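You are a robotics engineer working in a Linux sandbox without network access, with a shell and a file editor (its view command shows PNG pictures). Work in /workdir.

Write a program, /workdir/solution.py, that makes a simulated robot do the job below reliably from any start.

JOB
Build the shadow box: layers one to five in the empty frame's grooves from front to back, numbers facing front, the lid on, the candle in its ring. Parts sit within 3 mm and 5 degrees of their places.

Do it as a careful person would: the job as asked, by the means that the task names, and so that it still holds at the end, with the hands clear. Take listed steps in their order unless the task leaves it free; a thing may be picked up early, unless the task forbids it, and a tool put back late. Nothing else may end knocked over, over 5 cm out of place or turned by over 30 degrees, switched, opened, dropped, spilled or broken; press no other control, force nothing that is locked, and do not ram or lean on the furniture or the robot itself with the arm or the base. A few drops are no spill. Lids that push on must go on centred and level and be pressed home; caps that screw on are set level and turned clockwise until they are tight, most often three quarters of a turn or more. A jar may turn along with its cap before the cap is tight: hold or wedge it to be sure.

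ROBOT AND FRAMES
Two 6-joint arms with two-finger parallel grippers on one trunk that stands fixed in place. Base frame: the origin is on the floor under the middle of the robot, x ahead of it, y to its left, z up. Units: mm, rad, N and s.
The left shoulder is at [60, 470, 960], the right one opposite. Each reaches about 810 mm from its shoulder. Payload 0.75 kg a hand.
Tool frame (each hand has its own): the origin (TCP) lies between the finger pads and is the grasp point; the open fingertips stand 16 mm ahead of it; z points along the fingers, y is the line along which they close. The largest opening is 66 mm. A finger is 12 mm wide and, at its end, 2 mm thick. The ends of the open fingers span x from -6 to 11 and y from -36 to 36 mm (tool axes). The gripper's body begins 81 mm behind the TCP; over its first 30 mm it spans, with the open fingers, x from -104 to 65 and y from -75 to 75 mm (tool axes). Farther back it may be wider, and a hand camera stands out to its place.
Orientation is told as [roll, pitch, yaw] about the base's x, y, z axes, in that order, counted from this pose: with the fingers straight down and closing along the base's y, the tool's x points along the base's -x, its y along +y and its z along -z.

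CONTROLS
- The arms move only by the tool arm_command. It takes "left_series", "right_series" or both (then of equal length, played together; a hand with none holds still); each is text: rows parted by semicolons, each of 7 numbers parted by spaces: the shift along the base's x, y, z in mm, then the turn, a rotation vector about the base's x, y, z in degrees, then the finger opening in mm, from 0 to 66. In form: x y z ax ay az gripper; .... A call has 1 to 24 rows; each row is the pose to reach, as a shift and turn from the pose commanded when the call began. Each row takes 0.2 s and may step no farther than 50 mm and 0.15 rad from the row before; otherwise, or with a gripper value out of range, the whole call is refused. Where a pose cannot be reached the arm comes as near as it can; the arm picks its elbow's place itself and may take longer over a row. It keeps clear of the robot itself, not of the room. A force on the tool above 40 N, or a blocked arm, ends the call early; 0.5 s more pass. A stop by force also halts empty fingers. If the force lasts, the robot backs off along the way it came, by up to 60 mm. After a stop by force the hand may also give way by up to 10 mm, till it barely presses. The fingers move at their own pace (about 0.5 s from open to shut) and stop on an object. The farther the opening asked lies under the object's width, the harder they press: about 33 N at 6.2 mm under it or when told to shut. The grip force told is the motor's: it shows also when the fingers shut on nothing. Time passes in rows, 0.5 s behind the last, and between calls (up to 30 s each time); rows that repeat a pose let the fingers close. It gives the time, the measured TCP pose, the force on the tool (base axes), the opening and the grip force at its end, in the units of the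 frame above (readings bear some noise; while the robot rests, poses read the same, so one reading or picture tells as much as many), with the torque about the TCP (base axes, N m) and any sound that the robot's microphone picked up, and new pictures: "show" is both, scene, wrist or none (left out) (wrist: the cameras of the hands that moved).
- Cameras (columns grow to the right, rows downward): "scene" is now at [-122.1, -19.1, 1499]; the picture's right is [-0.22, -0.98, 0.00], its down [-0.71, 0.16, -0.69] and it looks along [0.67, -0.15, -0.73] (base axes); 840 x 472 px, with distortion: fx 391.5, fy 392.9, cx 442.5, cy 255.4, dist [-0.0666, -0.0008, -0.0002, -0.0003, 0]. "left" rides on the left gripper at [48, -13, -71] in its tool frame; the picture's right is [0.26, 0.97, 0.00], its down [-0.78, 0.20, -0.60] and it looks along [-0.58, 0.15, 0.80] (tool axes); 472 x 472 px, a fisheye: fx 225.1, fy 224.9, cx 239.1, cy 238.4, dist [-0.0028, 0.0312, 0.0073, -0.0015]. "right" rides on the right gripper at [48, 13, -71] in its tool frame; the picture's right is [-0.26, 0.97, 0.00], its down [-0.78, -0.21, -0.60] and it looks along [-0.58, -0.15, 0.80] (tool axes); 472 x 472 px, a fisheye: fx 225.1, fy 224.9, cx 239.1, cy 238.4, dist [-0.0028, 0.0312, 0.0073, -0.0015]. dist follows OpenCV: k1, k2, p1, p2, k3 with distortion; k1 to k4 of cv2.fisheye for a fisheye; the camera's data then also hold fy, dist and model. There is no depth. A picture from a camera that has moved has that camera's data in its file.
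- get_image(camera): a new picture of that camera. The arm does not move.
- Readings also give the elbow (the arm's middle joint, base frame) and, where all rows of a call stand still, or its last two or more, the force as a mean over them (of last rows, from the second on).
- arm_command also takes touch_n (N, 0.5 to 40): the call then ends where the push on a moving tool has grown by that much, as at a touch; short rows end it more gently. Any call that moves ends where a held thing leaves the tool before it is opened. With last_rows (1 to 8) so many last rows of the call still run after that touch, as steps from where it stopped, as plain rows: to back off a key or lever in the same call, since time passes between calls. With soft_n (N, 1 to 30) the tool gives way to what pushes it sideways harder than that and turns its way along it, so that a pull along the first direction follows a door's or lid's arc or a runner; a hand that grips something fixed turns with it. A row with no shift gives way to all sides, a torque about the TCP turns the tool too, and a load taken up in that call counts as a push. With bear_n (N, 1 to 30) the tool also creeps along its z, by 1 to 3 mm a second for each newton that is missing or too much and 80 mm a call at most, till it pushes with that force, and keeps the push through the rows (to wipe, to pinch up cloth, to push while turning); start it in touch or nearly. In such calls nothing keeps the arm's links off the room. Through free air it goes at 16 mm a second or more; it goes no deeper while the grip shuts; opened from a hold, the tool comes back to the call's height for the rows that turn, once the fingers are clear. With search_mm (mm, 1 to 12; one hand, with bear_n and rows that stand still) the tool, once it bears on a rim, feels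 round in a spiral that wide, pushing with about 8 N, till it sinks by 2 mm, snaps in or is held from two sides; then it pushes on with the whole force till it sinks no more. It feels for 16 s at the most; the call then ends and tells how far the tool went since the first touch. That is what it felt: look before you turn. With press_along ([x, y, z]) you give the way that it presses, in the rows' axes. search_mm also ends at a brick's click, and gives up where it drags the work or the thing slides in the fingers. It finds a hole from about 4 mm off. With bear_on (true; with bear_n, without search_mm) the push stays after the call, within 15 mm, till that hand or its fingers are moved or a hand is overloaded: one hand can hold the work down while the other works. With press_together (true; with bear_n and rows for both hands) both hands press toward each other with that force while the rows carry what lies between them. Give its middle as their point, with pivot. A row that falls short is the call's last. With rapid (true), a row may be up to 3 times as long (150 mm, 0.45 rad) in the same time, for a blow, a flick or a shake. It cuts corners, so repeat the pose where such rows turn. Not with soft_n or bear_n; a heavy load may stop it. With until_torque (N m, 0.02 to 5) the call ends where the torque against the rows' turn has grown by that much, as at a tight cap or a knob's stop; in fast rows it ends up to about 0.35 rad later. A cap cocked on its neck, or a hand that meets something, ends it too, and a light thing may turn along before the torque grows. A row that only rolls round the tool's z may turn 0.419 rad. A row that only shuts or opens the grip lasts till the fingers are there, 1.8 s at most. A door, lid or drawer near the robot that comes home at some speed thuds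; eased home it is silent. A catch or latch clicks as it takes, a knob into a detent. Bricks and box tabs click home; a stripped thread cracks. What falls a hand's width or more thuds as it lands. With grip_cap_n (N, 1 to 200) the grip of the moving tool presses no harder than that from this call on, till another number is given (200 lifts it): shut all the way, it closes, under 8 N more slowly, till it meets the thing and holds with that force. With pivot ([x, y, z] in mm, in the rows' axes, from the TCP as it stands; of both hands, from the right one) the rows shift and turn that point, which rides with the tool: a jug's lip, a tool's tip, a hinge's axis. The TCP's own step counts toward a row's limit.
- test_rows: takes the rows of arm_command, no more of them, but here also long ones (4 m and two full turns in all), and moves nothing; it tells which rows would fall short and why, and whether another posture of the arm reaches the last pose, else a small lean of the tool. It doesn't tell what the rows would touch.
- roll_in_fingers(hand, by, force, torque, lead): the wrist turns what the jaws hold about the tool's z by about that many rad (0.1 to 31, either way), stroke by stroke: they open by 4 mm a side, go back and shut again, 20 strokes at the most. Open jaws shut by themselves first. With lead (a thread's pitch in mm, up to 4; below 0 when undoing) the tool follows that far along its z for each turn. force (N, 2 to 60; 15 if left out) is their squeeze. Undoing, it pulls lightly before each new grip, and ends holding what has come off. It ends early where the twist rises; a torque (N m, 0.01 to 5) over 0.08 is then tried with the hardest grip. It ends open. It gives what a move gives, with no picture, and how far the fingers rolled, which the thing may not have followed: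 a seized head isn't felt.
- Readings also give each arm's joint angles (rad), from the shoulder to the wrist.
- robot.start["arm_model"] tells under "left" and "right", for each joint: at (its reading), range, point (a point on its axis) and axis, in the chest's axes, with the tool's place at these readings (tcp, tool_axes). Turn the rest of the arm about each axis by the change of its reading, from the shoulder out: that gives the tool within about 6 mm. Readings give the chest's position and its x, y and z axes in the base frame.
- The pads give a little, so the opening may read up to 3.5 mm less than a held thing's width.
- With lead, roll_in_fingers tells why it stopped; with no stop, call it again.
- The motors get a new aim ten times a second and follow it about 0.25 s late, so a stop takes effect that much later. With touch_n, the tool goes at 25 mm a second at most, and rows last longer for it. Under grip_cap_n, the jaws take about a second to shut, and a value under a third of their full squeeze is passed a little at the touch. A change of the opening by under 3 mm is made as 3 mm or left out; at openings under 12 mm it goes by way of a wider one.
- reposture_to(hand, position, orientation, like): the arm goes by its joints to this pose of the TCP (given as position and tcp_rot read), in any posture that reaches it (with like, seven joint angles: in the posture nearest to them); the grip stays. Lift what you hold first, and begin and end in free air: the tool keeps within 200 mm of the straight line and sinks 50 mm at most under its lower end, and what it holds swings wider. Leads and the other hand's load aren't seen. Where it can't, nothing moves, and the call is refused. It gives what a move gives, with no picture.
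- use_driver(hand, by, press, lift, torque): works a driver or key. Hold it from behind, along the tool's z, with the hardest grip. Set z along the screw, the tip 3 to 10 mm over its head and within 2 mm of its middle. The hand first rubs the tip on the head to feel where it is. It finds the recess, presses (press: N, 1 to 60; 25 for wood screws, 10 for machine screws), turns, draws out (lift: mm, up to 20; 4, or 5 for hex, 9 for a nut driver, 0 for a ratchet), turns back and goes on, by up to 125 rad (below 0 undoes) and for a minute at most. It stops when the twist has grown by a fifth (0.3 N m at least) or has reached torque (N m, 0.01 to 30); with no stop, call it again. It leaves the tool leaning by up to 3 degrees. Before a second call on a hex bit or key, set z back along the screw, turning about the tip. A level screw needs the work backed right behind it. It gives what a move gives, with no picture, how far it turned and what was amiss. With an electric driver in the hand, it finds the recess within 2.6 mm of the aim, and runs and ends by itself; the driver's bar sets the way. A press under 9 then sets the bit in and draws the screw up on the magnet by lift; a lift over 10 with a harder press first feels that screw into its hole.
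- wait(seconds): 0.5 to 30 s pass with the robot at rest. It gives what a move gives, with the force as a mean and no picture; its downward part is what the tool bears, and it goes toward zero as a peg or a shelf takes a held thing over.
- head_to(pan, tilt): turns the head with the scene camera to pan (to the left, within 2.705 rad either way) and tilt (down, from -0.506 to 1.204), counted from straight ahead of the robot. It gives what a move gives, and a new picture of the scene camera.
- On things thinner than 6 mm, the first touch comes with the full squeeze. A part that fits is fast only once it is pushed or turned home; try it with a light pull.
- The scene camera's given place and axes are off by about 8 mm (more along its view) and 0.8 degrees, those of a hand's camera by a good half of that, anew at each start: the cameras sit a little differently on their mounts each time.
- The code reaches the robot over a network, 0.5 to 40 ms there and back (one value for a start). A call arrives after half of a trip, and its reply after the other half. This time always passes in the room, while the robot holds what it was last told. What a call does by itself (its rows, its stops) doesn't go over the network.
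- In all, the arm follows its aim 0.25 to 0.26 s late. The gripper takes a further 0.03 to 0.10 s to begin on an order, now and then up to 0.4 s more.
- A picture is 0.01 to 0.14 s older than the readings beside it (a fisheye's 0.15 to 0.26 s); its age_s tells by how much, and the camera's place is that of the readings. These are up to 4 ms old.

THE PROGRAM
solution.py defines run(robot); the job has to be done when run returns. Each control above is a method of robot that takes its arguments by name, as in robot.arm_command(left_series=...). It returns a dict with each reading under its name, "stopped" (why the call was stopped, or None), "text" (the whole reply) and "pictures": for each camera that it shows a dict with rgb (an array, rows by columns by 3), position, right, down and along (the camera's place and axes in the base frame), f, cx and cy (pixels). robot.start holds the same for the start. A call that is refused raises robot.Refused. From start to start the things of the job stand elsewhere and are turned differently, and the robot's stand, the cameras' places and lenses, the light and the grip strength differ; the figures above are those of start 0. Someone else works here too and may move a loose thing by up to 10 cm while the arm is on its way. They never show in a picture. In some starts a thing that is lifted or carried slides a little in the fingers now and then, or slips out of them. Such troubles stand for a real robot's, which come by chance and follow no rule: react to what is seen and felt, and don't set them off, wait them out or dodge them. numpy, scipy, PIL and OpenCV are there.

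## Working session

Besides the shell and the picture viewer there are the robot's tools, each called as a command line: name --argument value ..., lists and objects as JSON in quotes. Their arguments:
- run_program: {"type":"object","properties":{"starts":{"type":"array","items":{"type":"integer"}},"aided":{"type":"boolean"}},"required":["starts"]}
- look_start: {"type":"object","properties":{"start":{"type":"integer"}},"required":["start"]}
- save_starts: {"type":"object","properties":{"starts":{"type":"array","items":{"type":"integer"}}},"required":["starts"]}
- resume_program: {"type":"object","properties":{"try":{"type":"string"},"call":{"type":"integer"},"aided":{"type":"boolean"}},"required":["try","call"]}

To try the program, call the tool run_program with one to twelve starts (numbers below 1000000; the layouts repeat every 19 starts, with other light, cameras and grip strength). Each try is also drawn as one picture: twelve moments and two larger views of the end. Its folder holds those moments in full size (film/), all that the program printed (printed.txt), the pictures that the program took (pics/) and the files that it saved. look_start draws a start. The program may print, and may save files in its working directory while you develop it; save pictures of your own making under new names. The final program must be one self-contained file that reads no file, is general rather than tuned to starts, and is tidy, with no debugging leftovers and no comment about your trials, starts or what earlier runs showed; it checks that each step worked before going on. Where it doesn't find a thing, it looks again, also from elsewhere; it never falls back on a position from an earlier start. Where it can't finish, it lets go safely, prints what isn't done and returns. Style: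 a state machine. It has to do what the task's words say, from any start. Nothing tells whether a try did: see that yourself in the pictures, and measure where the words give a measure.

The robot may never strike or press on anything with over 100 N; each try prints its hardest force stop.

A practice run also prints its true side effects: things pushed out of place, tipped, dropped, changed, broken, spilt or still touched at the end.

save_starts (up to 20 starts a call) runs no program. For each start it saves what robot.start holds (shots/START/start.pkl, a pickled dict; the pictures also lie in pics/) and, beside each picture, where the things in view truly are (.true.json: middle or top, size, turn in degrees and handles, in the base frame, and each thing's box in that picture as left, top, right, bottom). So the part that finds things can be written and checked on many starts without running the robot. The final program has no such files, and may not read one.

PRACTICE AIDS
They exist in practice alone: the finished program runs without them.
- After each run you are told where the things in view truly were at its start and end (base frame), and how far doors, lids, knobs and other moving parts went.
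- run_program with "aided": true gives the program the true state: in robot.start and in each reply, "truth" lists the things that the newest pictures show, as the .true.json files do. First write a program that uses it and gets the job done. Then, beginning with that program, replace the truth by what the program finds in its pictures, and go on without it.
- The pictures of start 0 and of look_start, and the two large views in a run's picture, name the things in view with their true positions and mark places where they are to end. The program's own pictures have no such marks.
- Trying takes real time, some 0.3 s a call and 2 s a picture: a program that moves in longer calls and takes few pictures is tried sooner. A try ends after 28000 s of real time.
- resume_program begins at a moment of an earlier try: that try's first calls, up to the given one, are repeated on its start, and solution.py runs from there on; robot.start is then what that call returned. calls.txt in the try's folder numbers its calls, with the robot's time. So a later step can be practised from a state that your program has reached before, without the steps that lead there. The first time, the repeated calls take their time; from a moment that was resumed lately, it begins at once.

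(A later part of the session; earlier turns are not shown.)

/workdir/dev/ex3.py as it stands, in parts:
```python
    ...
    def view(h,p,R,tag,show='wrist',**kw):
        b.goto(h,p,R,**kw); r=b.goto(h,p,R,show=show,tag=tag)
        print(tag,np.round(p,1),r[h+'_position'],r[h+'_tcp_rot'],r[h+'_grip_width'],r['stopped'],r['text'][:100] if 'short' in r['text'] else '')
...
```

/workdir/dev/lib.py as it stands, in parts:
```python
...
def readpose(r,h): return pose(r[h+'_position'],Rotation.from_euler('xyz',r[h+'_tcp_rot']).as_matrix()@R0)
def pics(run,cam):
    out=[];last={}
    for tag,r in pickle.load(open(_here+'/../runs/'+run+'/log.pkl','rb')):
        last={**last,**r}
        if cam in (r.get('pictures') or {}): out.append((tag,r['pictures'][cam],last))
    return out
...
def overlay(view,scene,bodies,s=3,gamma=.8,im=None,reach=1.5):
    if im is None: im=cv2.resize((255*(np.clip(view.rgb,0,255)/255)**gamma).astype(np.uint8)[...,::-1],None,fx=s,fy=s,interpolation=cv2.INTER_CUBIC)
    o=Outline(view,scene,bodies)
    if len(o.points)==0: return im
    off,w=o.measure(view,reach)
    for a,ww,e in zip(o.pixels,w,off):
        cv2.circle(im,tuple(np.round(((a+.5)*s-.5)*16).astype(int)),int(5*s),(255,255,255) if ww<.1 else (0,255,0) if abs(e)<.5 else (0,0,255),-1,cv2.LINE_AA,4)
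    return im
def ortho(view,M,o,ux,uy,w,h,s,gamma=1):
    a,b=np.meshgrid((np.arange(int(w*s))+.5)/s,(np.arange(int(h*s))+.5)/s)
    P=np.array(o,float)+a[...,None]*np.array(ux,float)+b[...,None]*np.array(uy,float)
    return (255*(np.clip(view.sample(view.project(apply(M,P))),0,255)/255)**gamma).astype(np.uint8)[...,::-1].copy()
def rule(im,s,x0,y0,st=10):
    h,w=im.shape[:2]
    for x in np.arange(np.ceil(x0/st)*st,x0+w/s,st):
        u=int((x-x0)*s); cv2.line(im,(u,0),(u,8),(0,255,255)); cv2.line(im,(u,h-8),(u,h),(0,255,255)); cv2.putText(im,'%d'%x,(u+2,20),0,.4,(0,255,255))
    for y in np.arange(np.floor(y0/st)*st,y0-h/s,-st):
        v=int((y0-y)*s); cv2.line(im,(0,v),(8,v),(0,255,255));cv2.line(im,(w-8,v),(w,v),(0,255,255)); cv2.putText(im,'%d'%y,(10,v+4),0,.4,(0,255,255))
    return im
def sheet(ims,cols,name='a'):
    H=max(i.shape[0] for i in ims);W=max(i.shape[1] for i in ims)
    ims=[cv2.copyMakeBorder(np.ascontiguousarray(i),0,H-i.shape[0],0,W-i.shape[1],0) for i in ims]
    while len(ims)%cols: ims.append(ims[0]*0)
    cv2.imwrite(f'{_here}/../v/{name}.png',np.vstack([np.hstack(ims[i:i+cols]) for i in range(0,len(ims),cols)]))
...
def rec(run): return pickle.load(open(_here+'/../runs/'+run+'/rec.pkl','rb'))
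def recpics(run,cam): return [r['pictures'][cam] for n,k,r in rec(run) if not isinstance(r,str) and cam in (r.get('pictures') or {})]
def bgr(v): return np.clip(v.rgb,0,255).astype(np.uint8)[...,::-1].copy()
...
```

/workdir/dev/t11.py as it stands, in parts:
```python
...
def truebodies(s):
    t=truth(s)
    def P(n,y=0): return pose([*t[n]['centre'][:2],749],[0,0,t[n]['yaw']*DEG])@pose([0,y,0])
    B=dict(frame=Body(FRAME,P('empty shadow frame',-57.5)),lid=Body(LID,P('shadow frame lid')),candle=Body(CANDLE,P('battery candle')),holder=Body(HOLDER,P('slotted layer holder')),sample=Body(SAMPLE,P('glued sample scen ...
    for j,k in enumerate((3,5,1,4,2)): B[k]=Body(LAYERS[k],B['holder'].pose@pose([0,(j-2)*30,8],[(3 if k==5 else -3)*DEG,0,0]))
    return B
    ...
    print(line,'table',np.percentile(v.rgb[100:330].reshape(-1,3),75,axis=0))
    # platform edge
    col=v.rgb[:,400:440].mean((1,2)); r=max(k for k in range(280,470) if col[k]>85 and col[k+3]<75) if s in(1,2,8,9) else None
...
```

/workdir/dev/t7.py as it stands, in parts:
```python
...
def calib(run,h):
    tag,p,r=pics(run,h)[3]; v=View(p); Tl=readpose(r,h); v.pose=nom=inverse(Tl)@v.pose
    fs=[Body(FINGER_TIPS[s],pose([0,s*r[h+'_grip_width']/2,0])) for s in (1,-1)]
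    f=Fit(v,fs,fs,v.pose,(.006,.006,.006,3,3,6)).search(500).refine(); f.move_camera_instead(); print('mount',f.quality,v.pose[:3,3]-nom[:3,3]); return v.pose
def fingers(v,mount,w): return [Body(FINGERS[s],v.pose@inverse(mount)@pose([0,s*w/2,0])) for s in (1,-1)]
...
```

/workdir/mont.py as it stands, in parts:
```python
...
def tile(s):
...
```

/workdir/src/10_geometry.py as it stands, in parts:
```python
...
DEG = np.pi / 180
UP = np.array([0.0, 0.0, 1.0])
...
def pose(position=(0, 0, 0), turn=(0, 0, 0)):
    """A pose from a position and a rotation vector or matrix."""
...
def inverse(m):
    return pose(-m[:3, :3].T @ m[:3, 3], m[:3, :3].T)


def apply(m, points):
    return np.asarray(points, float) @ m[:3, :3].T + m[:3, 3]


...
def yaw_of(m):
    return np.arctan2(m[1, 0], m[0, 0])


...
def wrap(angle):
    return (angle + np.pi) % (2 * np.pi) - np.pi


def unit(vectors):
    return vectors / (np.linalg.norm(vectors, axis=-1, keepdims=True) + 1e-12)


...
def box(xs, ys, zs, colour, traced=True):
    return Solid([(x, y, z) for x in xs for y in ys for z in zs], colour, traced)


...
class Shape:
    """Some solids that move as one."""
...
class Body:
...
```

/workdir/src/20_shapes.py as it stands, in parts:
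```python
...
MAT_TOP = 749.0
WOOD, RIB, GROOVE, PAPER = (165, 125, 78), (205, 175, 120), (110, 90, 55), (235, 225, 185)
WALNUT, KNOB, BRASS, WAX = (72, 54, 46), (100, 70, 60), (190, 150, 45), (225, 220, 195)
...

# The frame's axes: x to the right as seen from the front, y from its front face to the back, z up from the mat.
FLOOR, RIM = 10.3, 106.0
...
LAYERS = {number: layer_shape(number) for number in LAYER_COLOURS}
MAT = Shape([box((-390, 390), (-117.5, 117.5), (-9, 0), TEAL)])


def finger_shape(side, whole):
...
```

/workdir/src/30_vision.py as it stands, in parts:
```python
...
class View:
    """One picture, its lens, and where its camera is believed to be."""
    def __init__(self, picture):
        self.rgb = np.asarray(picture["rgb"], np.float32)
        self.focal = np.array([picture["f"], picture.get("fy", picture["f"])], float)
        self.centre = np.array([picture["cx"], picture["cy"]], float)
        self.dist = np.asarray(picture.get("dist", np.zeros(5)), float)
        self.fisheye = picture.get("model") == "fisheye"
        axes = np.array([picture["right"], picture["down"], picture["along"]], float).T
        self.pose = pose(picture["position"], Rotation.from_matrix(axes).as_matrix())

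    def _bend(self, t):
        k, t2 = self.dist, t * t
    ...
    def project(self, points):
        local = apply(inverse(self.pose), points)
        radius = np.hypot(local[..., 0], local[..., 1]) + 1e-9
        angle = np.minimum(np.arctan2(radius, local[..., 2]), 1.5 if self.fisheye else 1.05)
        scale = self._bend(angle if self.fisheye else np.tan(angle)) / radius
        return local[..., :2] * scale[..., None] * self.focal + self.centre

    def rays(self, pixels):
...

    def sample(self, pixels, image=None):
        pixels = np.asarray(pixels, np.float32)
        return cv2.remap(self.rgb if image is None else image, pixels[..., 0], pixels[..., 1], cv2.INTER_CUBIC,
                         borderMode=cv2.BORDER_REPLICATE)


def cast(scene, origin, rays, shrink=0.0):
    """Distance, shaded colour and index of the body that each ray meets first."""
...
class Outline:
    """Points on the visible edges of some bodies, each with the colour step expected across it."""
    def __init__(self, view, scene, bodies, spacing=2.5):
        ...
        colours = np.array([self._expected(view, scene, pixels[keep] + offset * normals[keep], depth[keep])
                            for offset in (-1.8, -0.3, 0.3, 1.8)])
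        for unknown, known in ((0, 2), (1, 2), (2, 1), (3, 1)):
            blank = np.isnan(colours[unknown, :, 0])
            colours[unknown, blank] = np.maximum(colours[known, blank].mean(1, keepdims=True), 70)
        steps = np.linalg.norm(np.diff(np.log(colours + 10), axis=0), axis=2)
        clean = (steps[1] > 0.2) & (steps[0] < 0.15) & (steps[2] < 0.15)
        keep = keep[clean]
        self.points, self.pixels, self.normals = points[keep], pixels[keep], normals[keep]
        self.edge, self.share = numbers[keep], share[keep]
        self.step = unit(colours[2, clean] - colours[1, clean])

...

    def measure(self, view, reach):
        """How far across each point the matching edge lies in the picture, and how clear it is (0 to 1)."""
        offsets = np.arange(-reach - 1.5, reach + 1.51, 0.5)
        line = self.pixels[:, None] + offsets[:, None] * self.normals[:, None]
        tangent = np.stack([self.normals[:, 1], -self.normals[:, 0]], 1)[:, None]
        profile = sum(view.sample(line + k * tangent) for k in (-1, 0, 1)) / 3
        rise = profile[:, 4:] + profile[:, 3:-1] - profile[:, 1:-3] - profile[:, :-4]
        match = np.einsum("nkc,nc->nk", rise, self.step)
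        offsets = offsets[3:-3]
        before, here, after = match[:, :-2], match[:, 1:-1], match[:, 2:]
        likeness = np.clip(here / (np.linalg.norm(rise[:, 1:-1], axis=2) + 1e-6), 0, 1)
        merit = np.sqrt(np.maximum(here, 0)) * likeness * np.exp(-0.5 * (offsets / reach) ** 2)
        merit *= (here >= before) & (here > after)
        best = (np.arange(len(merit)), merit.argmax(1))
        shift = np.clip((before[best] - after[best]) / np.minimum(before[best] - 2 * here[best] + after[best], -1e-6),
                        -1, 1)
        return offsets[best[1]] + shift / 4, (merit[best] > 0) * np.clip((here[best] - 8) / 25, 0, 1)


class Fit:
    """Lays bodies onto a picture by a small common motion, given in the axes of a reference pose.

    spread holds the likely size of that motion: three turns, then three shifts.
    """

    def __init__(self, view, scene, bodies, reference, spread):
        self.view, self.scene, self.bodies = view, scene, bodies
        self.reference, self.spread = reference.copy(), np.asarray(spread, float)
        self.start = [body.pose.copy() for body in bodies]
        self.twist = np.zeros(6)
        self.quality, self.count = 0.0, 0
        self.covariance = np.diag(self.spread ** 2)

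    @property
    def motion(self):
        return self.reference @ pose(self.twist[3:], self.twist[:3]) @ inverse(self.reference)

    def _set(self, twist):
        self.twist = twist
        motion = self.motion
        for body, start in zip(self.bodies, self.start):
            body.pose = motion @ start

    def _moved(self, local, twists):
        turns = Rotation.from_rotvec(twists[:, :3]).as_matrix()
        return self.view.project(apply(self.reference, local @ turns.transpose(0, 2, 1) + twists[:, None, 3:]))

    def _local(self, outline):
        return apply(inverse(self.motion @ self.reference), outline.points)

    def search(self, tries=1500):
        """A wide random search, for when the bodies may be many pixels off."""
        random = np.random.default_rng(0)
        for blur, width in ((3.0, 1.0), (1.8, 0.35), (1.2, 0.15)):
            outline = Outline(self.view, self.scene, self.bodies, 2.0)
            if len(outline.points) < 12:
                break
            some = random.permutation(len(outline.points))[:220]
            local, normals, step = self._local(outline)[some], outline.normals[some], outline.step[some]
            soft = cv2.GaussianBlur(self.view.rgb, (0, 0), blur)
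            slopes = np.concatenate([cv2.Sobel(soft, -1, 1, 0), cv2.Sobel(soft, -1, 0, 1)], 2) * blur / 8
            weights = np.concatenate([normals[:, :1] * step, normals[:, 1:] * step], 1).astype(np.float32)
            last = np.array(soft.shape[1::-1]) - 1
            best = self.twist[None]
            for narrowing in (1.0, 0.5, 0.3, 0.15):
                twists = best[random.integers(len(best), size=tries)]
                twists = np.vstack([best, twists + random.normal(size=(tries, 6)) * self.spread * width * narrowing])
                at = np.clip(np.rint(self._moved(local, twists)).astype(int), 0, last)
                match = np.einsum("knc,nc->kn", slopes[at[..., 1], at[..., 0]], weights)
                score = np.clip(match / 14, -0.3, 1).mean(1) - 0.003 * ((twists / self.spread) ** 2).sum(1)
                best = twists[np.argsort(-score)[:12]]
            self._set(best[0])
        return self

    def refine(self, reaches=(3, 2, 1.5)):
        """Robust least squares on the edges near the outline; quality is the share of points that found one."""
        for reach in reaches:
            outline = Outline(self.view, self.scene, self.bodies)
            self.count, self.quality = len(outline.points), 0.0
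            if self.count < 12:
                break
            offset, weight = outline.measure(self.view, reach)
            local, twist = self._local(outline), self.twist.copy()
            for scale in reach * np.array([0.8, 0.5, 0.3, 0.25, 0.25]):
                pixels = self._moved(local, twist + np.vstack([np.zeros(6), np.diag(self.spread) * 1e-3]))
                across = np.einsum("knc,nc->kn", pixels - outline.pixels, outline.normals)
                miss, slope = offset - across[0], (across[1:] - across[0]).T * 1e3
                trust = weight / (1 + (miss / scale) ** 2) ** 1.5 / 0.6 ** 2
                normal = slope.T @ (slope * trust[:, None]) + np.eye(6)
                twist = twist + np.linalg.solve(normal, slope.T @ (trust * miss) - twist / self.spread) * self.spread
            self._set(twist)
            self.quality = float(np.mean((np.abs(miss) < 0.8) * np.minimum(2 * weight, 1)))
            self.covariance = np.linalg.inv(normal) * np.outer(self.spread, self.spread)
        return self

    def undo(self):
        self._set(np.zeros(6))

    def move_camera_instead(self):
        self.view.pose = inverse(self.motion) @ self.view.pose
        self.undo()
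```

View /workdir/v/a.png

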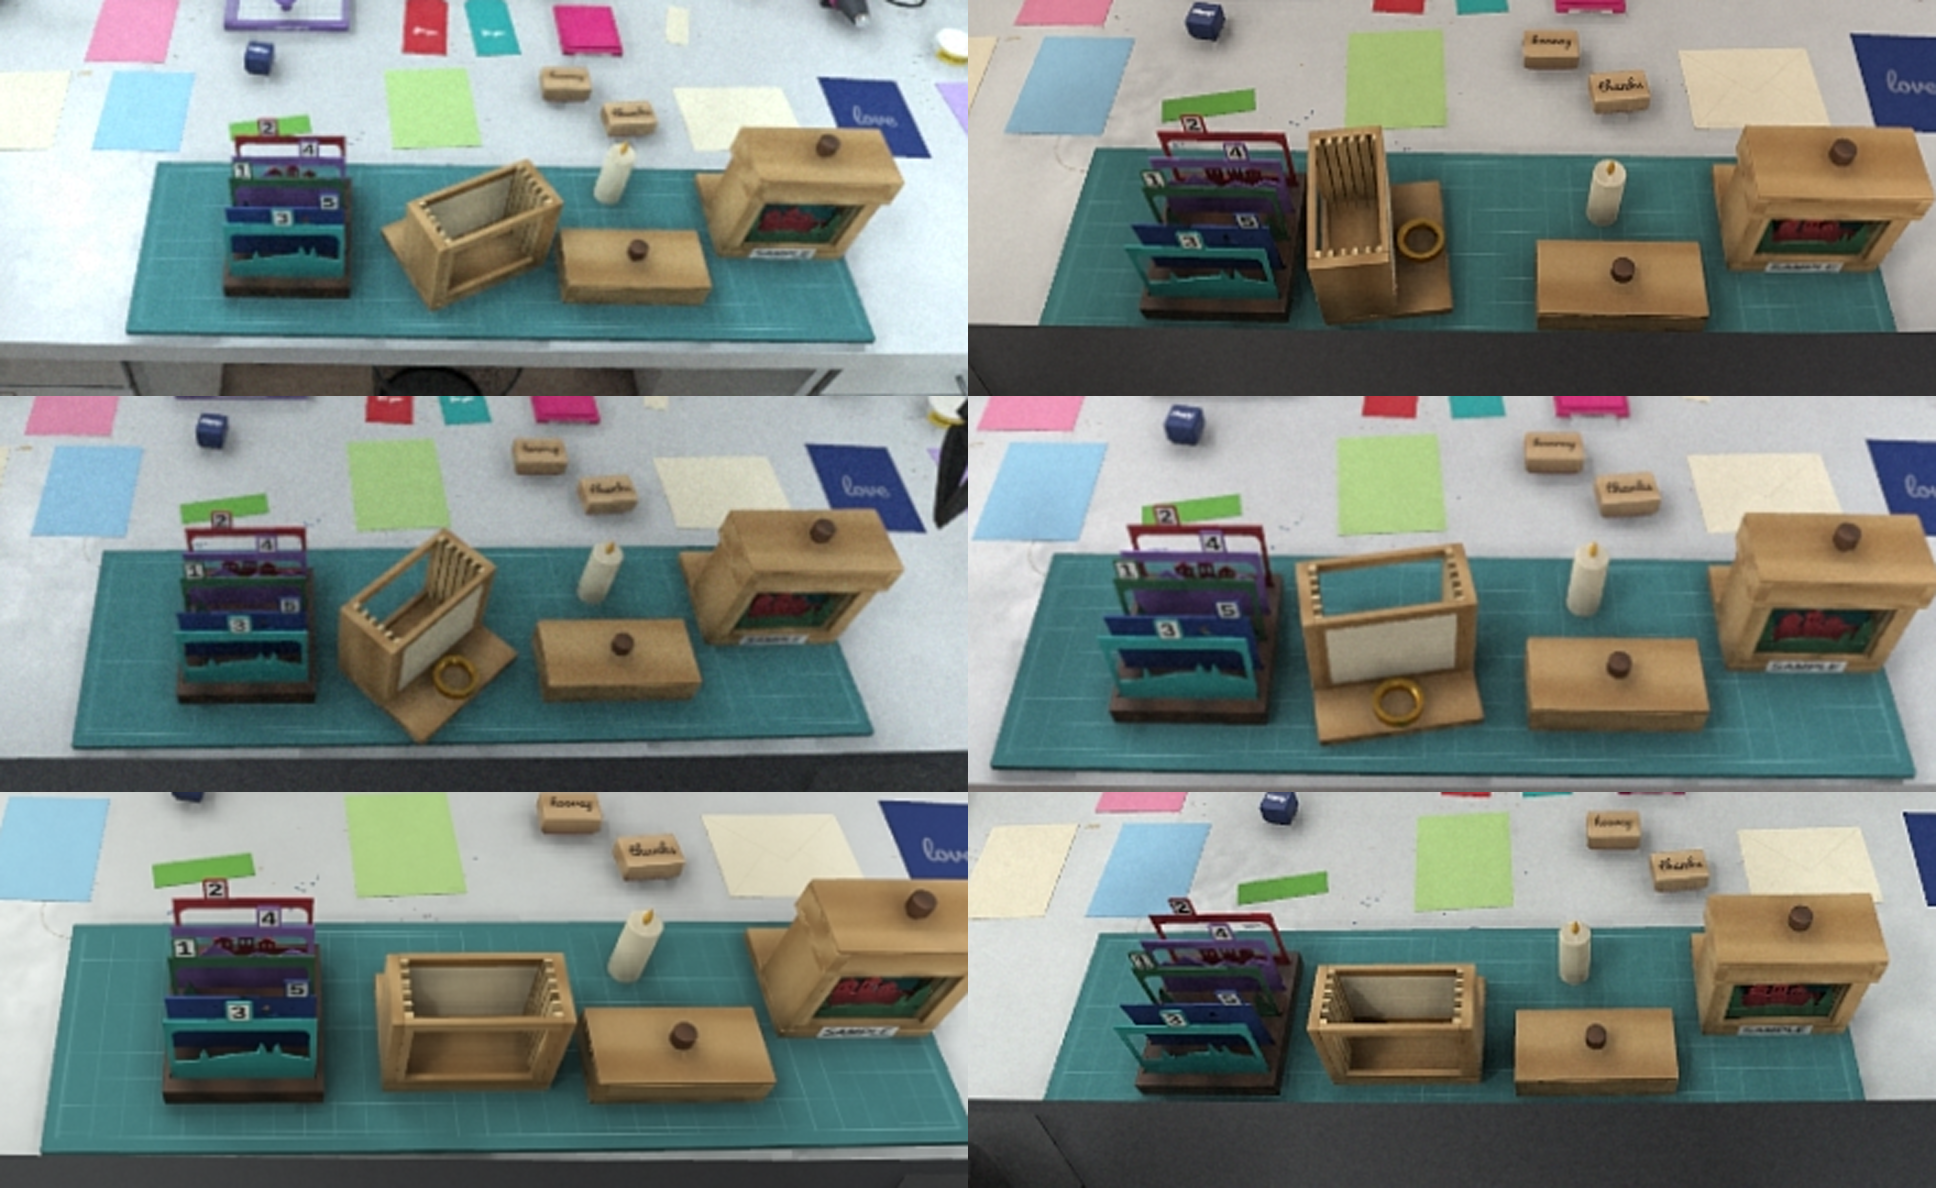

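View /workdir/runs/007_start2/film.png

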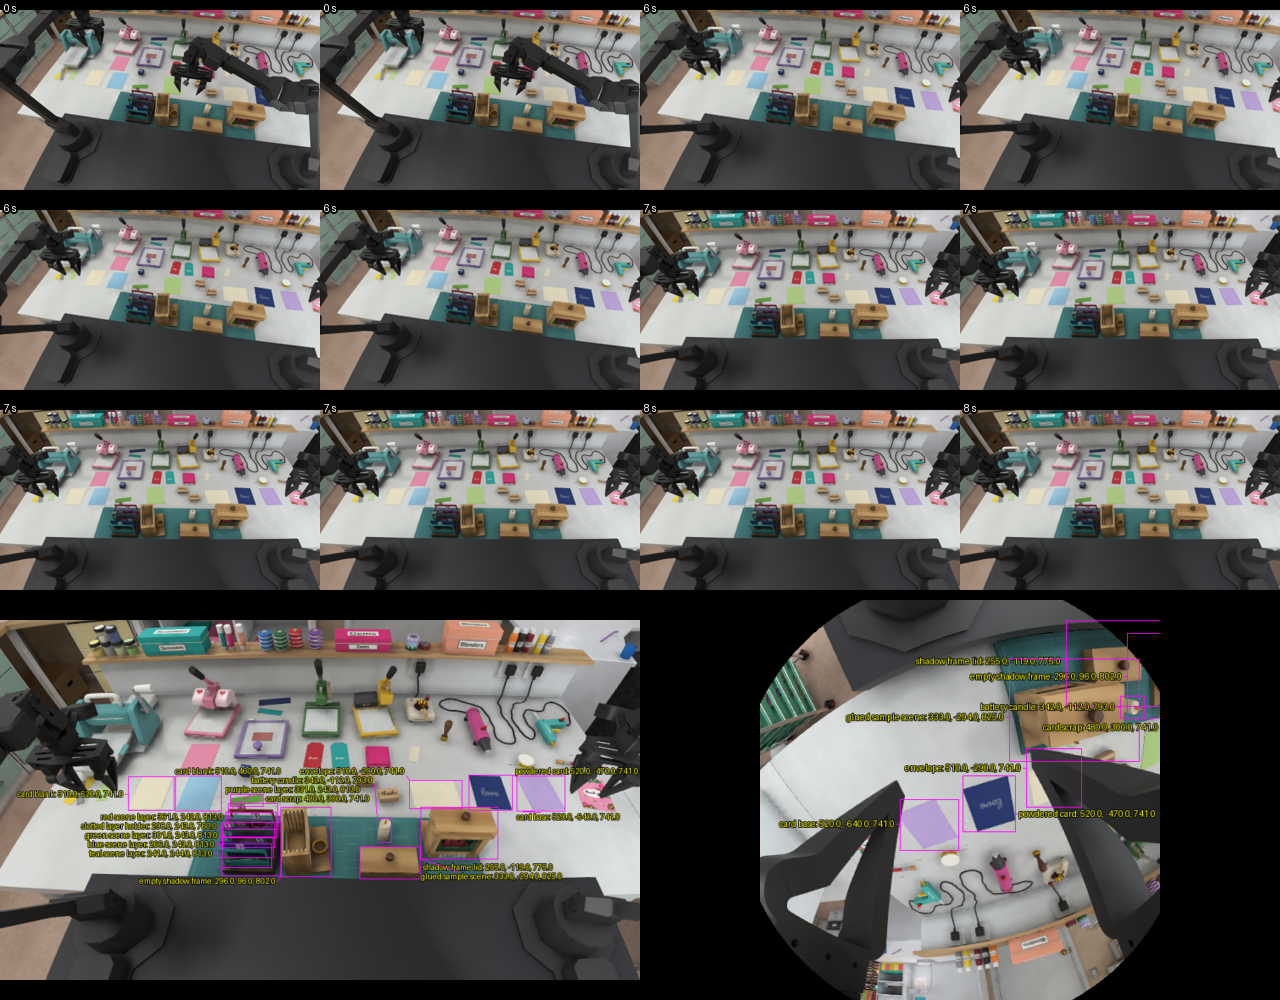

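```bash
cd /workdir/dev && python - <<'EOF'
s=open('t11.py').read()
i=s.index('    # platform edge')
s=s[:i]+'''    if s in (1,2,8,9):
        u=130; col=cv2.GaussianBlur(v.rgb,(0,0),1)[:,600 if s==9 else 200].mean(1); r=250+np.argmin(np.diff(col)[250:400]); d=v.rays([600 if s==9 else 200,r+.5]); print('    edge',[(z,round(v.pose[0,3]+d[0]*(z-v.pose[2,3])/d[2])) for z in (760,800,833,860)])
  from t7 import calib
  mount=calib('005_start8','right'); B=truebodies(8); sc=list(B.values())
  ims=[]
  for tag,p,r in pics('005_start8','right')[:4]:
    v=View(p); v.pose=readpose(r,'right')@mount; bs=[B['lid'],B['frame'],B['candle']]; f=Fit(v,sc,bs,v.pose,(.035,.035,.035,5,5,5)).search().refine(); f.move_camera_instead()
    im=bgr(v)
    for z,x,c in ((833,165,(0,0,255)),(803,165,(0,255,0))):
        for y in range(-400,400,10): cv2.circle(im,tuple(v.project(np.array([x,y,z])).astype(int)),1,c,-1)
    ims.append(im)
  sheet(ims,4)
'''
open('t11.py','w').write(s)
EOF
python t11.py
```

```text
0 q0.90  frame 121,105,74 lid 157,132,90 candle 177,184,161 holder 46,54,50 mat 70,127,132 3 44,122,124 5 25,43,79 1 35,66,53 4 75,67,110 2 91,40,48 table [212. 228. 232.]
1 q0.66  frame 100,80,55 lid 142,111,74 candle 157,148,123 holder 46,44,39 mat 55,80,80 3 38,99,98 5 23,35,64 1 31,55,42 4 66,53,92 2 88,31,36 table [199. 199. 199.]
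    edge [(760, 210), (800, 192), (833, 177), (860, 164)]
2 q0.68  frame 91,69,43 lid 145,110,71 candle 148,137,111 holder 38,33,29 mat 54,79,76 3 32,85,79 5 18,30,55 1 29,51,36 4 65,49,81 2 82,25,27 table [194. 188. 181.]
    edge [(760, 210), (800, 192), (833, 177), (860, 164)]
3 q0.90  frame 106,89,61 lid 135,109,73 candle 138,140,120 holder 39,39,35 mat 56,99,101 3 35,97,98 5 24,38,68 1 31,58,44 4 61,51,89 2 81,32,39 table [188. 195. 198.]
4 q0.86  frame 131,109,78 lid 157,123,84 candle 162,155,133 holder 46,43,39 mat 64,110,113 3 38,104,103 5 24,37,71 1 33,59,46 4 76,63,103 2 96,37,42 table [218. 219. 220.]
5 q0.90  frame 128,102,69 lid 174,136,91 candle 183,172,148 holder 50,48,44 mat 70,118,120 3 48,121,119 5 31,45,79 1 40,63,50 4 88,70,114 2 97,42,46 table [231. 229. 227.]
6 q0.88  frame 110,89,61 lid 150,119,77 candle 161,157,132 holder 47,48,41 mat 63,111,110 3 40,110,105 5 24,37,69 1 32,59,42 4 77,62,103 2 92,32,37 table [207. 210. 206.]
7 q0.87  frame 102,82,58 lid 136,105,72 candle 144,138,121 holder 41,41,37 mat 57,99,105 3 35,92,95 5 21,33,66 1 30,53,42 4 65,54,92 2 87,32,37 table [184. 187. 192.]
8 q0.85  frame 107,88,60 lid 154,124,83 candle 162,159,132 holder 46,43,39 mat 61,87,87 3 37,103,101 5 23,38,70 1 32,62,46 4 74,62,103 2 92,29,34 table [207. 212. 212.]
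    edge [(760, 212), (800, 193), (833, 178), (860, 165)]
9 q0.81  frame 107,85,57 lid 152,120,81 candle 148,145,125 holder 38,35,31 mat 58,83,82 3 35,93,89 5 19,34,60 1 28,51,37 4 70,56,91 2 69,22,26 table [204. 207. 205.]
    edge [(760, 212), (800, 194), (833, 179), (860, 166)]
mount 0.86 [-5.14 -0.54  3.95]
```

View /workdir/v/a.png

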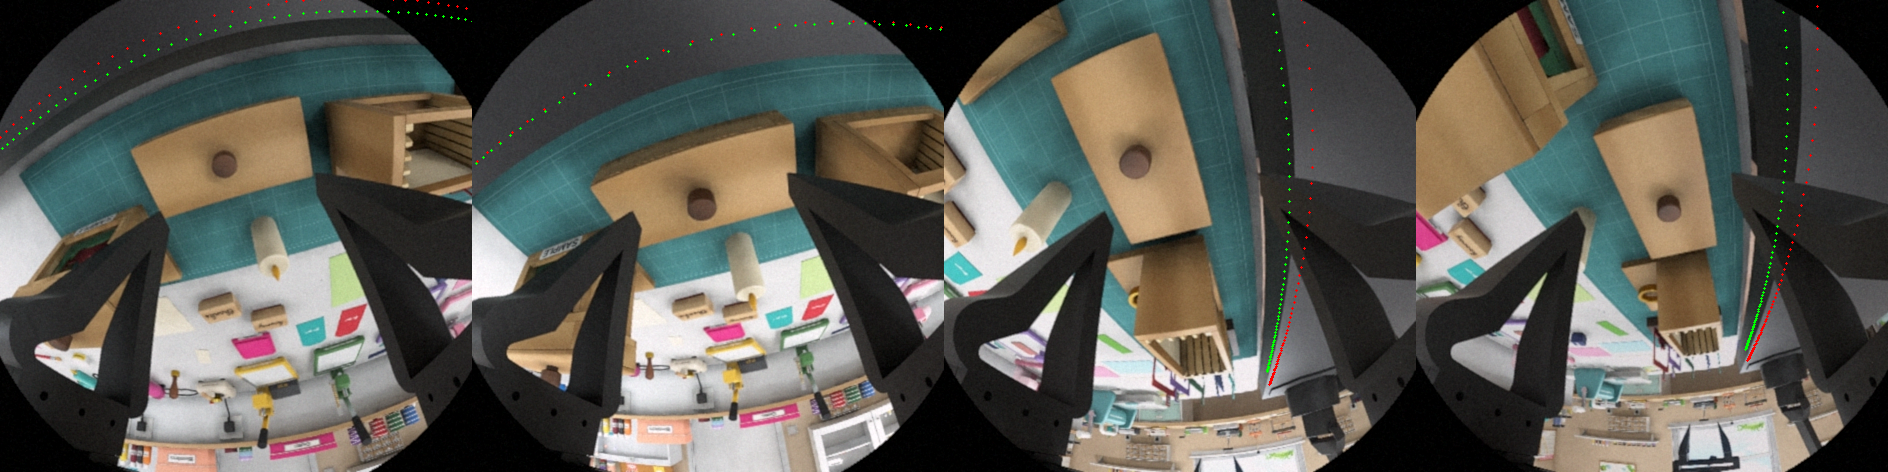

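```bash
cd /workdir
python - <<'EOF'
s=open('src/20_shapes.py').read()
a=s.index('WOOD, RIB'); b=s.index("# The frame's axes")
s=s[:a]+'''WOOD, RIB, GROOVE, PAPER = (160, 127, 84), (205, 178, 125), (108, 88, 58), (215, 205, 170)
WALNUT, KNOB, BRASS, WAX = (68, 52, 45), (98, 70, 60), (175, 135, 45), (205, 198, 168)
FLAME, TEAL, WHITE, BLACK = (205, 150, 60), (60, 112, 111), (215, 215, 215), (2, 2, 2)
LAYER_COLOURS = {1: (42, 85, 58), 2: (125, 36, 44), 3: (42, 135, 132), 4: (98, 76, 138), 5: (31, 49, 100)}

'''+s[b:]
s=s.replace('''MAT = Shape([box((-390, 390), (-117.5, 117.5), (-9, 0), TEAL)])
''','''MAT = Shape([box((-390, 390), (-117.5, 117.5), (-9, 0), TEAL)])
PLATFORM = Shape([box((-400, 180), (-620, 620), (800, 833), (55, 55, 58), traced=False)])
''')
open('src/20_shapes.py','w').write(s)

s=open('src/30_vision.py').read()
a=s.index('class Fit:')
s=s[:a]+'''class Fit:
    """Lays bodies onto pictures by a small common motion, given in the axes of a reference pose.

    spread holds the likely size of that motion: three turns, then three shifts.
    """

    def __init__(self, views, scene, bodies, reference, spread):
        self.views, self.scene, self.bodies = views, scene, bodies
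        self.reference, self.spread = reference.copy(), np.asarray(spread, float)
        self.start = [body.pose.copy() for body in bodies]
        self.twist = np.zeros(6)
        self.quality, self.count = 0.0, 0

    @property
    def motion(self):
        return self.reference @ pose(self.twist[3:], self.twist[:3]) @ inverse(self.reference)

    def _set(self, twist):
        self.twist = twist
        motion = self.motion
        for body, start in zip(self.bodies, self.start):
            body.pose = motion @ start

    def _outlines(self):
        outlines = [Outline(view, self.scene, self.bodies) for view in self.views]
        return [outline for outline in outlines if len(outline.points) >= 8]

    def _moved(self, outline, twists, some=slice(None)):
        local = apply(inverse(self.motion @ self.reference), outline.points[some])
        turns = Rotation.from_rotvec(twists[:, :3]).as_matrix()
        return outline.view.project(apply(self.reference, local @ turns.transpose(0, 2, 1) + twists[:, None, 3:]))

    def _match(self, outline, twists, blur):
        some = np.linspace(0, len(outline.points) - 1, min(200, len(outline.points))).astype(int)
        slopes = outline.view.slopes(blur)
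        weights = (outline.normals[some, :, None] * outline.step[some, None]).reshape(-1, 6).astype(np.float32)
        at = np.clip(np.rint(self._moved(outline, twists, some)).astype(int), 0, np.array(slopes.shape[1::-1]) - 1)
        return np.clip(np.einsum("knc,nc->kn", slopes[at[..., 1], at[..., 0]], weights) / 14, -0.3, 1).mean(1)

    def search(self, tries=1200):
        """A wide random search, for when the bodies may be many pixels off."""
        random = np.random.default_rng(0)
        for blur, width in ((3.0, 1.0), (1.8, 0.35), (1.2, 0.15)):
            outlines, best = self._outlines(), self.twist[None]
            for narrowing in (1.0, 0.5, 0.3, 0.15) if outlines else ():
                twists = best[random.integers(len(best), size=tries)]
                twists = np.vstack([best, twists + random.normal(size=(tries, 6)) * self.spread * width * narrowing])
                score = np.mean([self._match(outline, twists, blur) for outline in outlines], axis=0)
                best = twists[np.argsort(0.003 * ((twists / self.spread) ** 2).sum(1) - score)[:12]]
            self._set(best[0])
        return self

    def refine(self, reaches=(3, 2, 1.5)):
        """Robust least squares on the edges near the outline; quality is the share of points that found one."""
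        for reach in reaches:
            outlines = self._outlines()
            self.count, self.quality = sum(len(outline.points) for outline in outlines), 0.0
            if not outlines:
                break
            offset, weight = np.concatenate([outline.measure(reach) for outline in outlines], axis=1)
            twist = self.twist
            for scale in reach * np.array([0.8, 0.5, 0.3, 0.25, 0.25]):
                twists = twist + np.vstack([np.zeros(6), np.diag(self.spread) * 1e-3])
                across = np.hstack([np.einsum("knc,nc->kn", self._moved(outline, twists) - outline.pixels,
                                              outline.normals) for outline in outlines])
                miss, slope = offset - across[0], (across[1:] - across[0]).T * 1e3
                trust = weight / (1 + (miss / scale) ** 2) ** 1.5 / 0.6 ** 2
                normal = slope.T @ (slope * trust[:, None]) + np.eye(6)
                twist = twist + np.linalg.solve(normal, slope.T @ (trust * miss) - twist / self.spread) * self.spread
            self._set(twist)
            self.quality = float(np.mean((np.abs(miss) < 0.8) * np.minimum(2 * weight, 1)))
        return self

    def undo(self):
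        self._set(np.zeros(6))

    def move_camera_instead(self):
        self.views[0].pose = inverse(self.motion) @ self.views[0].pose
        self.undo()


class Stencil:
    """Points on a shape and just beside it, as seen from one side, with the colours that belong there."""

    def __init__(self, view, shape, place, above):
        eye = apply(inverse(place), view.pose[:3, 3])
        low = np.maximum(shape.low, [-np.inf, -np.inf, above])
        rays = unit(np.random.default_rng(0).uniform(low - 12, shape.high + 12, (1200, 3)) - eye)
        distance, colours, _ = shape.cast(eye, rays)
        around = shape.cast(eye, rays, -10.0)[0]
        around[np.isfinite(shape.cast(eye, rays, -2.5)[0])] = np.inf
        self.view, self.groups = view, []
        palette, counts = np.unique(colours[np.isfinite(distance)], axis=0, return_counts=True)
        for colour, count in zip(palette, counts):
            self._add(eye, rays, np.where((colours == colour).all(1), distance, np.inf), above, colour,
                      np.sqrt(count) / np.sqrt(counts).sum())
        self._add(eye, rays, around, above, palette[counts.argmax()], -0.7)
        self.main = max(self.groups, key=lambda group: group[2])

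    def _add(self, eye, rays, distance, above, colour, weight):
        hit = np.isfinite(distance)
        points = eye + rays[hit] * distance[hit, None]
        points = points[points[:, 2] >= above][:int(6 + 70 * abs(weight))]
        if len(points):
            self.groups.append((points, self.view.likeness(tuple(colour)), weight))

    def score(self, places):
        total = np.zeros(len(places))
        for points, likeness, weight in self.groups:
            pixels = self.view.project(points @ places[:, :3, :3].transpose(0, 2, 1) + places[:, None, :3, 3])
            at = np.clip(np.rint(pixels).astype(int), 0, np.array(likeness.shape[::-1]) - 1)
            total += weight * likeness[at[..., 1], at[..., 0]].mean(1)
        return total


def on_bench(points):
    return (np.abs(points[..., 0] - 400) < 260) & (np.abs(points[..., 1]) < 680)


def likely_places(view, shape, rest, above=-np.inf, turns=24):
    """The best few places on the mat's level by colour, for a shape that stands or lies as the pose rest has it."""
    random, eye, found = np.random.default_rng(0), view.pose[:3, 3], []

    def places(spots):
        result = np.tile(np.eye(4), (len(spots), 1, 1))
        result[:, :3, :3] = Rotation.from_rotvec(spots[:, 2:] * UP).as_matrix()
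        result[:, :2, 3], result[:, 2, 3] = spots[:, :2], MAT_TOP
        return result @ rest

    for aspect in np.arange(turns) * 2 * np.pi / turns:
        ahead = eye[0] + 0.7 * (eye[2] - MAT_TOP)
        stencil = Stencil(view, shape, places(np.array([[ahead, eye[1], aspect]]))[0], above)
        points, likeness, _ = stencil.main
        rays = view.rays(np.argwhere(likeness > 0.5)[:, ::-1][::3])
        rays = rays[rays[:, 2] < -0.2]
        rays = rays[on_bench(eye + rays * (MAT_TOP + 50 - eye[2]) / rays[:, 2:])]
        if not len(rays):
            break
        rays, points = random.choice(rays, 400), apply(rest, random.choice(points, 400))
        yaws = aspect + np.arctan2(rays[:, 1], rays[:, 0])
        spots = eye + rays * (MAT_TOP + points[:, 2:] - eye[2]) / rays[:, 2:]
        spots -= Rotation.from_rotvec(yaws[:, None] * UP).apply(points)
        spots[:, 2] = yaws
        for width in (12, 6, 3, 1.5):
            spots = spots[np.argsort(-stencil.score(places(spots)))[:10]]
            spots = np.vstack([spots, random.choice(spots, 120) + random.normal(size=(120, 3)) * width * [1, 1, 0.008]])
        scores = stencil.score(places(spots))
        found.append((scores.max(), places(spots)[scores.argmax()]))
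    return sorted(found, key=lambda entry: -entry[0])
'''
s=s.replace('''        self.pose = pose(picture["position"], Rotation.from_matrix(axes).as_matrix())
''','''        self.pose = pose(picture["position"], Rotation.from_matrix(axes).as_matrix())
        self._slopes, self._likeness = {}, {}
''')
s=s.replace('''    def sample(self, pixels, image=None):
        pixels = np.asarray(pixels, np.float32)
        return cv2.remap(self.rgb if image is None else image, pixels[..., 0], pixels[..., 1], cv2.INTER_CUBIC,
                         borderMode=cv2.BORDER_REPLICATE)
''','''    def sample(self, pixels):
        pixels = np.asarray(pixels, np.float32)
        return cv2.remap(self.rgb, pixels[..., 0], pixels[..., 1], cv2.INTER_CUBIC, borderMode=cv2.BORDER_REPLICATE)

    def slopes(self, blur):
        if blur not in self._slopes:
            soft = cv2.GaussianBlur(self.rgb, (0, 0), blur)
            self._slopes[blur] = np.concatenate([cv2.Sobel(soft, -1, 1, 0), cv2.Sobel(soft, -1, 0, 1)], 2) * blur / 8
        return self._slopes[blur]

    def likeness(self, colour):
        """How well each pixel passes for a colour in light or shade (0 to 1), with the white bench as the measure."""
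        if colour not in self._likeness:
            grey = self.rgb.mean(2)
            bright = (grey >= np.percentile(grey, 80)) & (grey <= np.percentile(grey, 97))
            image = cv2.GaussianBlur(self.rgb, (0, 0), 0.7) * 210 / np.median(self.rgb[bright], axis=0)
            paint = np.array(colour, np.float32)
            light = np.clip(image @ paint / (paint @ paint), 0.5, 1.15)
            miss = np.linalg.norm(image - light[..., None] * paint, axis=2) / (0.05 * np.linalg.norm(image, axis=2) + 5)
            self._likeness[colour] = np.exp(-0.5 * miss ** 2)
        return self._likeness[colour]
''')
s=s.replace('''        self.points, self.pixels, self.normals = points[keep], pixels[keep], normals[keep]
        self.edge, self.share = numbers[keep], share[keep]
''','''        self.view, self.points, self.pixels, self.normals = view, points[keep], pixels[keep], normals[keep]
''')
s=s.replace('def measure(self, view, reach)','def measure(self, reach)').replace('sum(view.sample(line','sum(self.view.sample(line')
s=s.replace('''        offsets = np.arange(-reach - 1.5''','''        offsets = np.arange(-reach - 1.5''')
open('src/30_vision.py','w').write(s)
s=open('dev/lib.py').read().replace('o.measure(view,reach)','o.measure(reach)')
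open('dev/lib.py','w').write(s)
EOF
cd dev && cat > t12.py <<'EOF'
from lib import *
from t11 import truebodies
import time,sys
for s in (0,2,3,6,9):
    v=View(recpics('007_start%d'%s,'scene')[1]); B=truebodies(s); sc=list(B.values())+[Body(PLATFORM,pose())]
    f=Fit([v],sc,sc,v.pose,(.014,.014,.014,8,8,8)).search().refine(); q=f.quality; f.move_camera_instead()
    print('==',s,round(q,2))
    for n,b in B.items():
        if n=='holder': continue
        t=time.time(); L=likely_places(v,b.shape,pose([0,0,8]) if isinstance(n,int) else pose(),80 if isinstance(n,int) else -np.inf,2 if n=='candle' else 24)
        def d(P):
            c=(b.shape.low+b.shape.high)/2; c[2]=85 if isinstance(n,int) else 0
            return '%4.0f/%4.0f'%(np.linalg.norm(apply(P,c)-apply(b.pose,c)),wrap(yaw_of(P)-yaw_of(b.pose))/DEG)
        print('%-7s %.1fs'%(n,time.time()-t),' | '.join('%.2f %s'%(sc,d(P)) for sc,P in L[:6]))
EOF
python t12.py
```

```text
== 0 0.9
frame   1.0s 0.84    5/   0 | 0.75    3/   7 | 0.74    5/  -1 | 0.72   15/ -19 | 0.57   13/ -21 | 0.52    9/  18
lid     0.5s 0.87    3/  -1 | 0.87    2/   5 | 0.86    3/-177 | 0.85    3/   3 | 0.84    2/ 175 | 0.83    2/ 175
candle  0.1s 0.45  545/-162 | 0.43  520/  20
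sample  0.5s 0.78    1/   5 | 0.76    2/   2 | 0.72    1/  10 | 0.62   14/  29 | 0.61    3/  -7 | 0.61   32/ -59
mat     0.4s 0.52   12/-180 | 0.52    6/-179 | 0.51    7/-180 | 0.50   10/ 180 | 0.47    9/-179 | 0.47   20/  -1
3       0.5s 0.66   52/-180 | 0.66   50/-178 | 0.61   49/-177 | 0.59   54/ 172 | 0.59    2/  -1 | 0.54    2/   0
5       0.4s 0.56   11/ 180 | 0.54   11/-180 | 0.52    4/  -0 | 0.51    4/  -2 | 0.47    7/-173 | 0.45  689/  -1
1       0.4s 0.53    1/  -2 | 0.53    1/  -2 | 0.42    1/ 178 | 0.42    2/ 178 | 0.35  489/ 178 | 0.34   36/ -16
4       0.4s 0.69   50/-177 | 0.67   51/-178 | 0.65   49/-174 | 0.59    2/  -3 | 0.58    2/  -1 | 0.56   60/ 167
2       0.4s 0.29   65/  -8 | 0.28   66/  -1 | 0.28   67/  -3 | 0.27   63/  19 | 0.26   55/ -17 | 0.26   88/ -49
== 2 0.85
frame   1.1s 0.75    1/  -0 | 0.69    3/  -1 | 0.56   12/   6 | 0.53   31/  29 | 0.53   54/ 178 | 0.52   28/  29
lid     0.5s 0.86    5/-171 | 0.84    4/   6 | 0.83    1/   1 | 0.83    4/-174 | 0.82    5/   4 | 0.82    3/-180
candle  0.1s 0.77    2/ 158 | 0.74    3/ -30
sample  0.4s 0.78    1/   1 | 0.78    0/   1 | 0.69    4/  11 | 0.66  400/ -81 | 0.66  389/ -80 | 0.65    2/  -7
mat     0.4s 0.39   33/   3 | 0.39   26/   4 | 0.39   19/  -5 | 0.39   14/  -5 | 0.37   46/   0 | 0.37   29/   1
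3       0.5s 0.77  418/ 108 | 0.75  413/ 102 | 0.71  418/ 128 | 0.69  405/ -81 | 0.68  402/ -91 | 0.67  417/ -78
5       0.4s 0.67   14/-175 | 0.66    9/-177 | 0.59  701/  97 | 0.59    4/  -3 | 0.57  701/  96 | 0.57  694/-168
1       0.4s 0.59    1/  -2 | 0.50    5/-179 | 0.49    1/-178 | 0.48    4/ 178 | 0.46  507/-179 | 0.42  500/ 175
4       0.4s 0.64    2/  -0 | 0.58    4/-180 | 0.57    3/-180 | 0.52  235/   2 | 0.51   12/-179 | 0.39   33/-159
2       0.4s 0.46   37/   2 | 0.46   35/  -2 | 0.44   39/  -4 | 0.40  505/-175 | 0.39  502/-180 | 0.38  506/ 170
== 3 0.9
frame   1.0s 0.85    2/   0 | 0.84    2/   2 | 0.69    3/   6 | 0.66    1/   1 | 0.62    4/   9 | 0.52   47/-179
lid     0.4s 0.91    3/-179 | 0.90    1/   5 | 0.89    1/  -1 | 0.88    2/-178 | 0.84    4/  -5 | 0.81    4/  13
candle  0.1s 0.72    2/ -28 | 0.70    2/ 151
sample  0.4s 0.81    1/   1 | 0.80    4/   2 | 0.78    1/   5 | 0.66  362/-131 | 0.65  364/-133 | 0.63   14/  25
mat     0.4s 0.61    3/ 180 | 0.60    4/ 180 | 0.60    9/-179 | 0.59    2/-180 | 0.59    1/-180 | 0.51   18/  -2
3       0.5s 0.77  401/ 113 | 0.74  402/ 113 | 0.70   44/-178 | 0.70   45/ 179 | 0.67  409/ 127 | 0.65    2/   0
5       0.4s 0.64   11/-178 | 0.61   11/-179 | 0.53    6/  -2 | 0.51    6/  -0 | 0.50  691/  -4 | 0.49  694/ -82
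1       0.4s 0.54    1/  -1 | 0.53    2/  -3 | 0.44    2/ 179 | 0.43    2/ 179 | 0.37  487/-179 | 0.36  487/-174
4       0.4s 0.69    3/  -1 | 0.68    3/  -1 | 0.55    3/ 179 | 0.54    4/ 178 | 0.52   36/  -5 | 0.47   22/-180
2       0.4s 0.36  491/-176 | 0.33  491/ 174 | 0.30  491/ 159 | 0.30  483/-175 | 0.29   33/ -39 | 0.29  494/ 138
== 6 0.86
frame   1.0s 0.85    2/   0 | 0.80    2/   6 | 0.78    0/  -1 | 0.75    3/  -5 | 0.57   24/ -26 | 0.56   19/ -35
lid     0.4s 0.86    2/  -0 | 0.86    1/   2 | 0.85    5/ 180 | 0.83    2/-178 | 0.76    4/-173 | 0.76    3/  14
candle  0.1s 0.74    1/ -24 | 0.72    2/ 148
sample  0.4s 0.81    2/  -1 | 0.79    4/  -0 | 0.76    0/   8 | 0.70    4/  15 | 0.62   43/-174 | 0.62   33/ 176
mat     0.4s 0.56    2/-180 | 0.55    3/ 180 | 0.53    8/-180 | 0.52   12/-180 | 0.50   14/  -2 | 0.49    9/  -2
3       0.4s 0.80  395/ 116 | 0.77  398/ 117 | 0.71  402/ 123 | 0.69   43/ 180 | 0.68   43/ 179 | 0.67  396/ 105
5       0.4s 0.61   12/-178 | 0.58   11/-179 | 0.54    7/-175 | 0.54    4/  -0 | 0.52    4/  -1 | 0.47  680/   2
1       0.4s 0.62    2/  -2 | 0.61    2/  -1 | 0.54    2/ 179 | 0.53    3/ 179 | 0.52    5/   0 | 0.42  482/-174
4       0.4s 0.69    3/  -1 | 0.68    3/  -1 | 0.57    4/ 178 | 0.56    4/ 178 | 0.52   10/ 180 | 0.46   38/   1
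2       0.4s 0.45   19/  -1 | 0.44   19/   0 | 0.33   47/  16 | 0.33  471/-177 | 0.33   42/ -51 | 0.32   49/ -25
== 9 0.81
frame   1.0s 0.80    2/  -1 | 0.76    3/  -9 | 0.74    2/ -11 | 0.69    2/   7 | 0.56   19/  23 | 0.53  428/ -76
lid     0.5s 0.89    1/   1 | 0.88    2/   2 | 0.87    2/-177 | 0.86    5/-177 | 0.86    2/   4 | 0.85    2/ 177
candle  0.1s 0.72    1/  -1 | 0.71    1/ 178
sample  0.4s 0.79    1/   0 | 0.71    2/   0 | 0.71    3/  13 | 0.66    3/  -6 | 0.63   22/ -45 | 0.62   11/  23
mat     0.4s 0.39   21/   1 | 0.39   17/   1 | 0.37   22/   1 | 0.37    4/  -2 | 0.37   26/ 178 | 0.37    9/  -4
3       0.4s 0.74  469/ 115 | 0.73  466/ 100 | 0.69  449/ -92 | 0.69  469/ 129 | 0.69  457/ -81 | 0.66  469/ -79
5       0.4s 0.68   13/-177 | 0.65   12/-179 | 0.57  746/   3 | 0.57  786/ -90 | 0.56  778/  96 | 0.56  780/   0
1       0.4s 0.53    4/-177 | 0.51    5/-179 | 0.47   53/   1 | 0.47   57/  -3 | 0.44   59/  -6 | 0.39  514/ 179
4       0.4s 0.63    3/  -2 | 0.57    3/  -1 | 0.56   10/-179 | 0.55    4/-179 | 0.52  240/   2 | 0.49    0/-179
2       0.4s 0.46   24/  -1 | 0.40  496/-177 | 0.39  508/ 175 | 0.39  496/-165 | 0.38   14/  -6 | 0.37  506/ 171
```

```bash
cd /workdir/dev && sed -i 's/f=Fit(v,/f=Fit([v],/' t7.py t8.py t10.py t11.py && cat > t13.py <<'EOF'
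from lib import *
from t7 import calib,fingers
from t11 import truebodies
mount=calib('005_start8','left'); L=pics('005_start8','left')[:8]; B=truebodies(8); ims=[]
for i in (0,1):
    tag,p,r=L[i]; v=View(p); v.pose=readpose(r,'left')@mount; bs=[B[k] for k in ('holder',1,2,3,4,5)]; sc=list(B.values())+fingers(v,mount,66)
    f=Fit([v],sc,bs,v.pose,(.035,.035,.035,5,5,5)).search().refine(); f.move_camera_instead(); print(f.quality)
    for k in (3,5,1):
        f=Fit([v],sc,[B[k]],B[k].pose,(.03,.005,.005,1.5,.5,.5)).refine(); print(k,f.quality,f.twist)
        ims.append(rule(ortho(v,B[k].pose,[-65,-1,120],[1,0,0],[0,0,-1],130,125,5,.7),5,-65,120))
sheet(ims,3)
EOF
python t13.py
```

```text
mount 1.0 [ 0.22  4.2  -1.87]
0.7867256988118732
3 0.8902718443389797 [0.   0.   0.   0.07 0.1  0.31]
5 0.8329411055988925 [-0.01 -0.    0.    0.25  0.14 -0.24]
1 0.9333333333333333 [-0.   -0.   -0.    0.23  0.1  -0.  ]
0.807681006566793
3 0.8081166549063381 [ 0.    0.   -0.   -0.07  0.05 -0.  ]
5 0.5294117647058824 [-0.   -0.   -0.   -0.09  0.01 -0.  ]
1 0.9629629629629629 [-0.   -0.   -0.    0.09  0.06 -0.  ]
```

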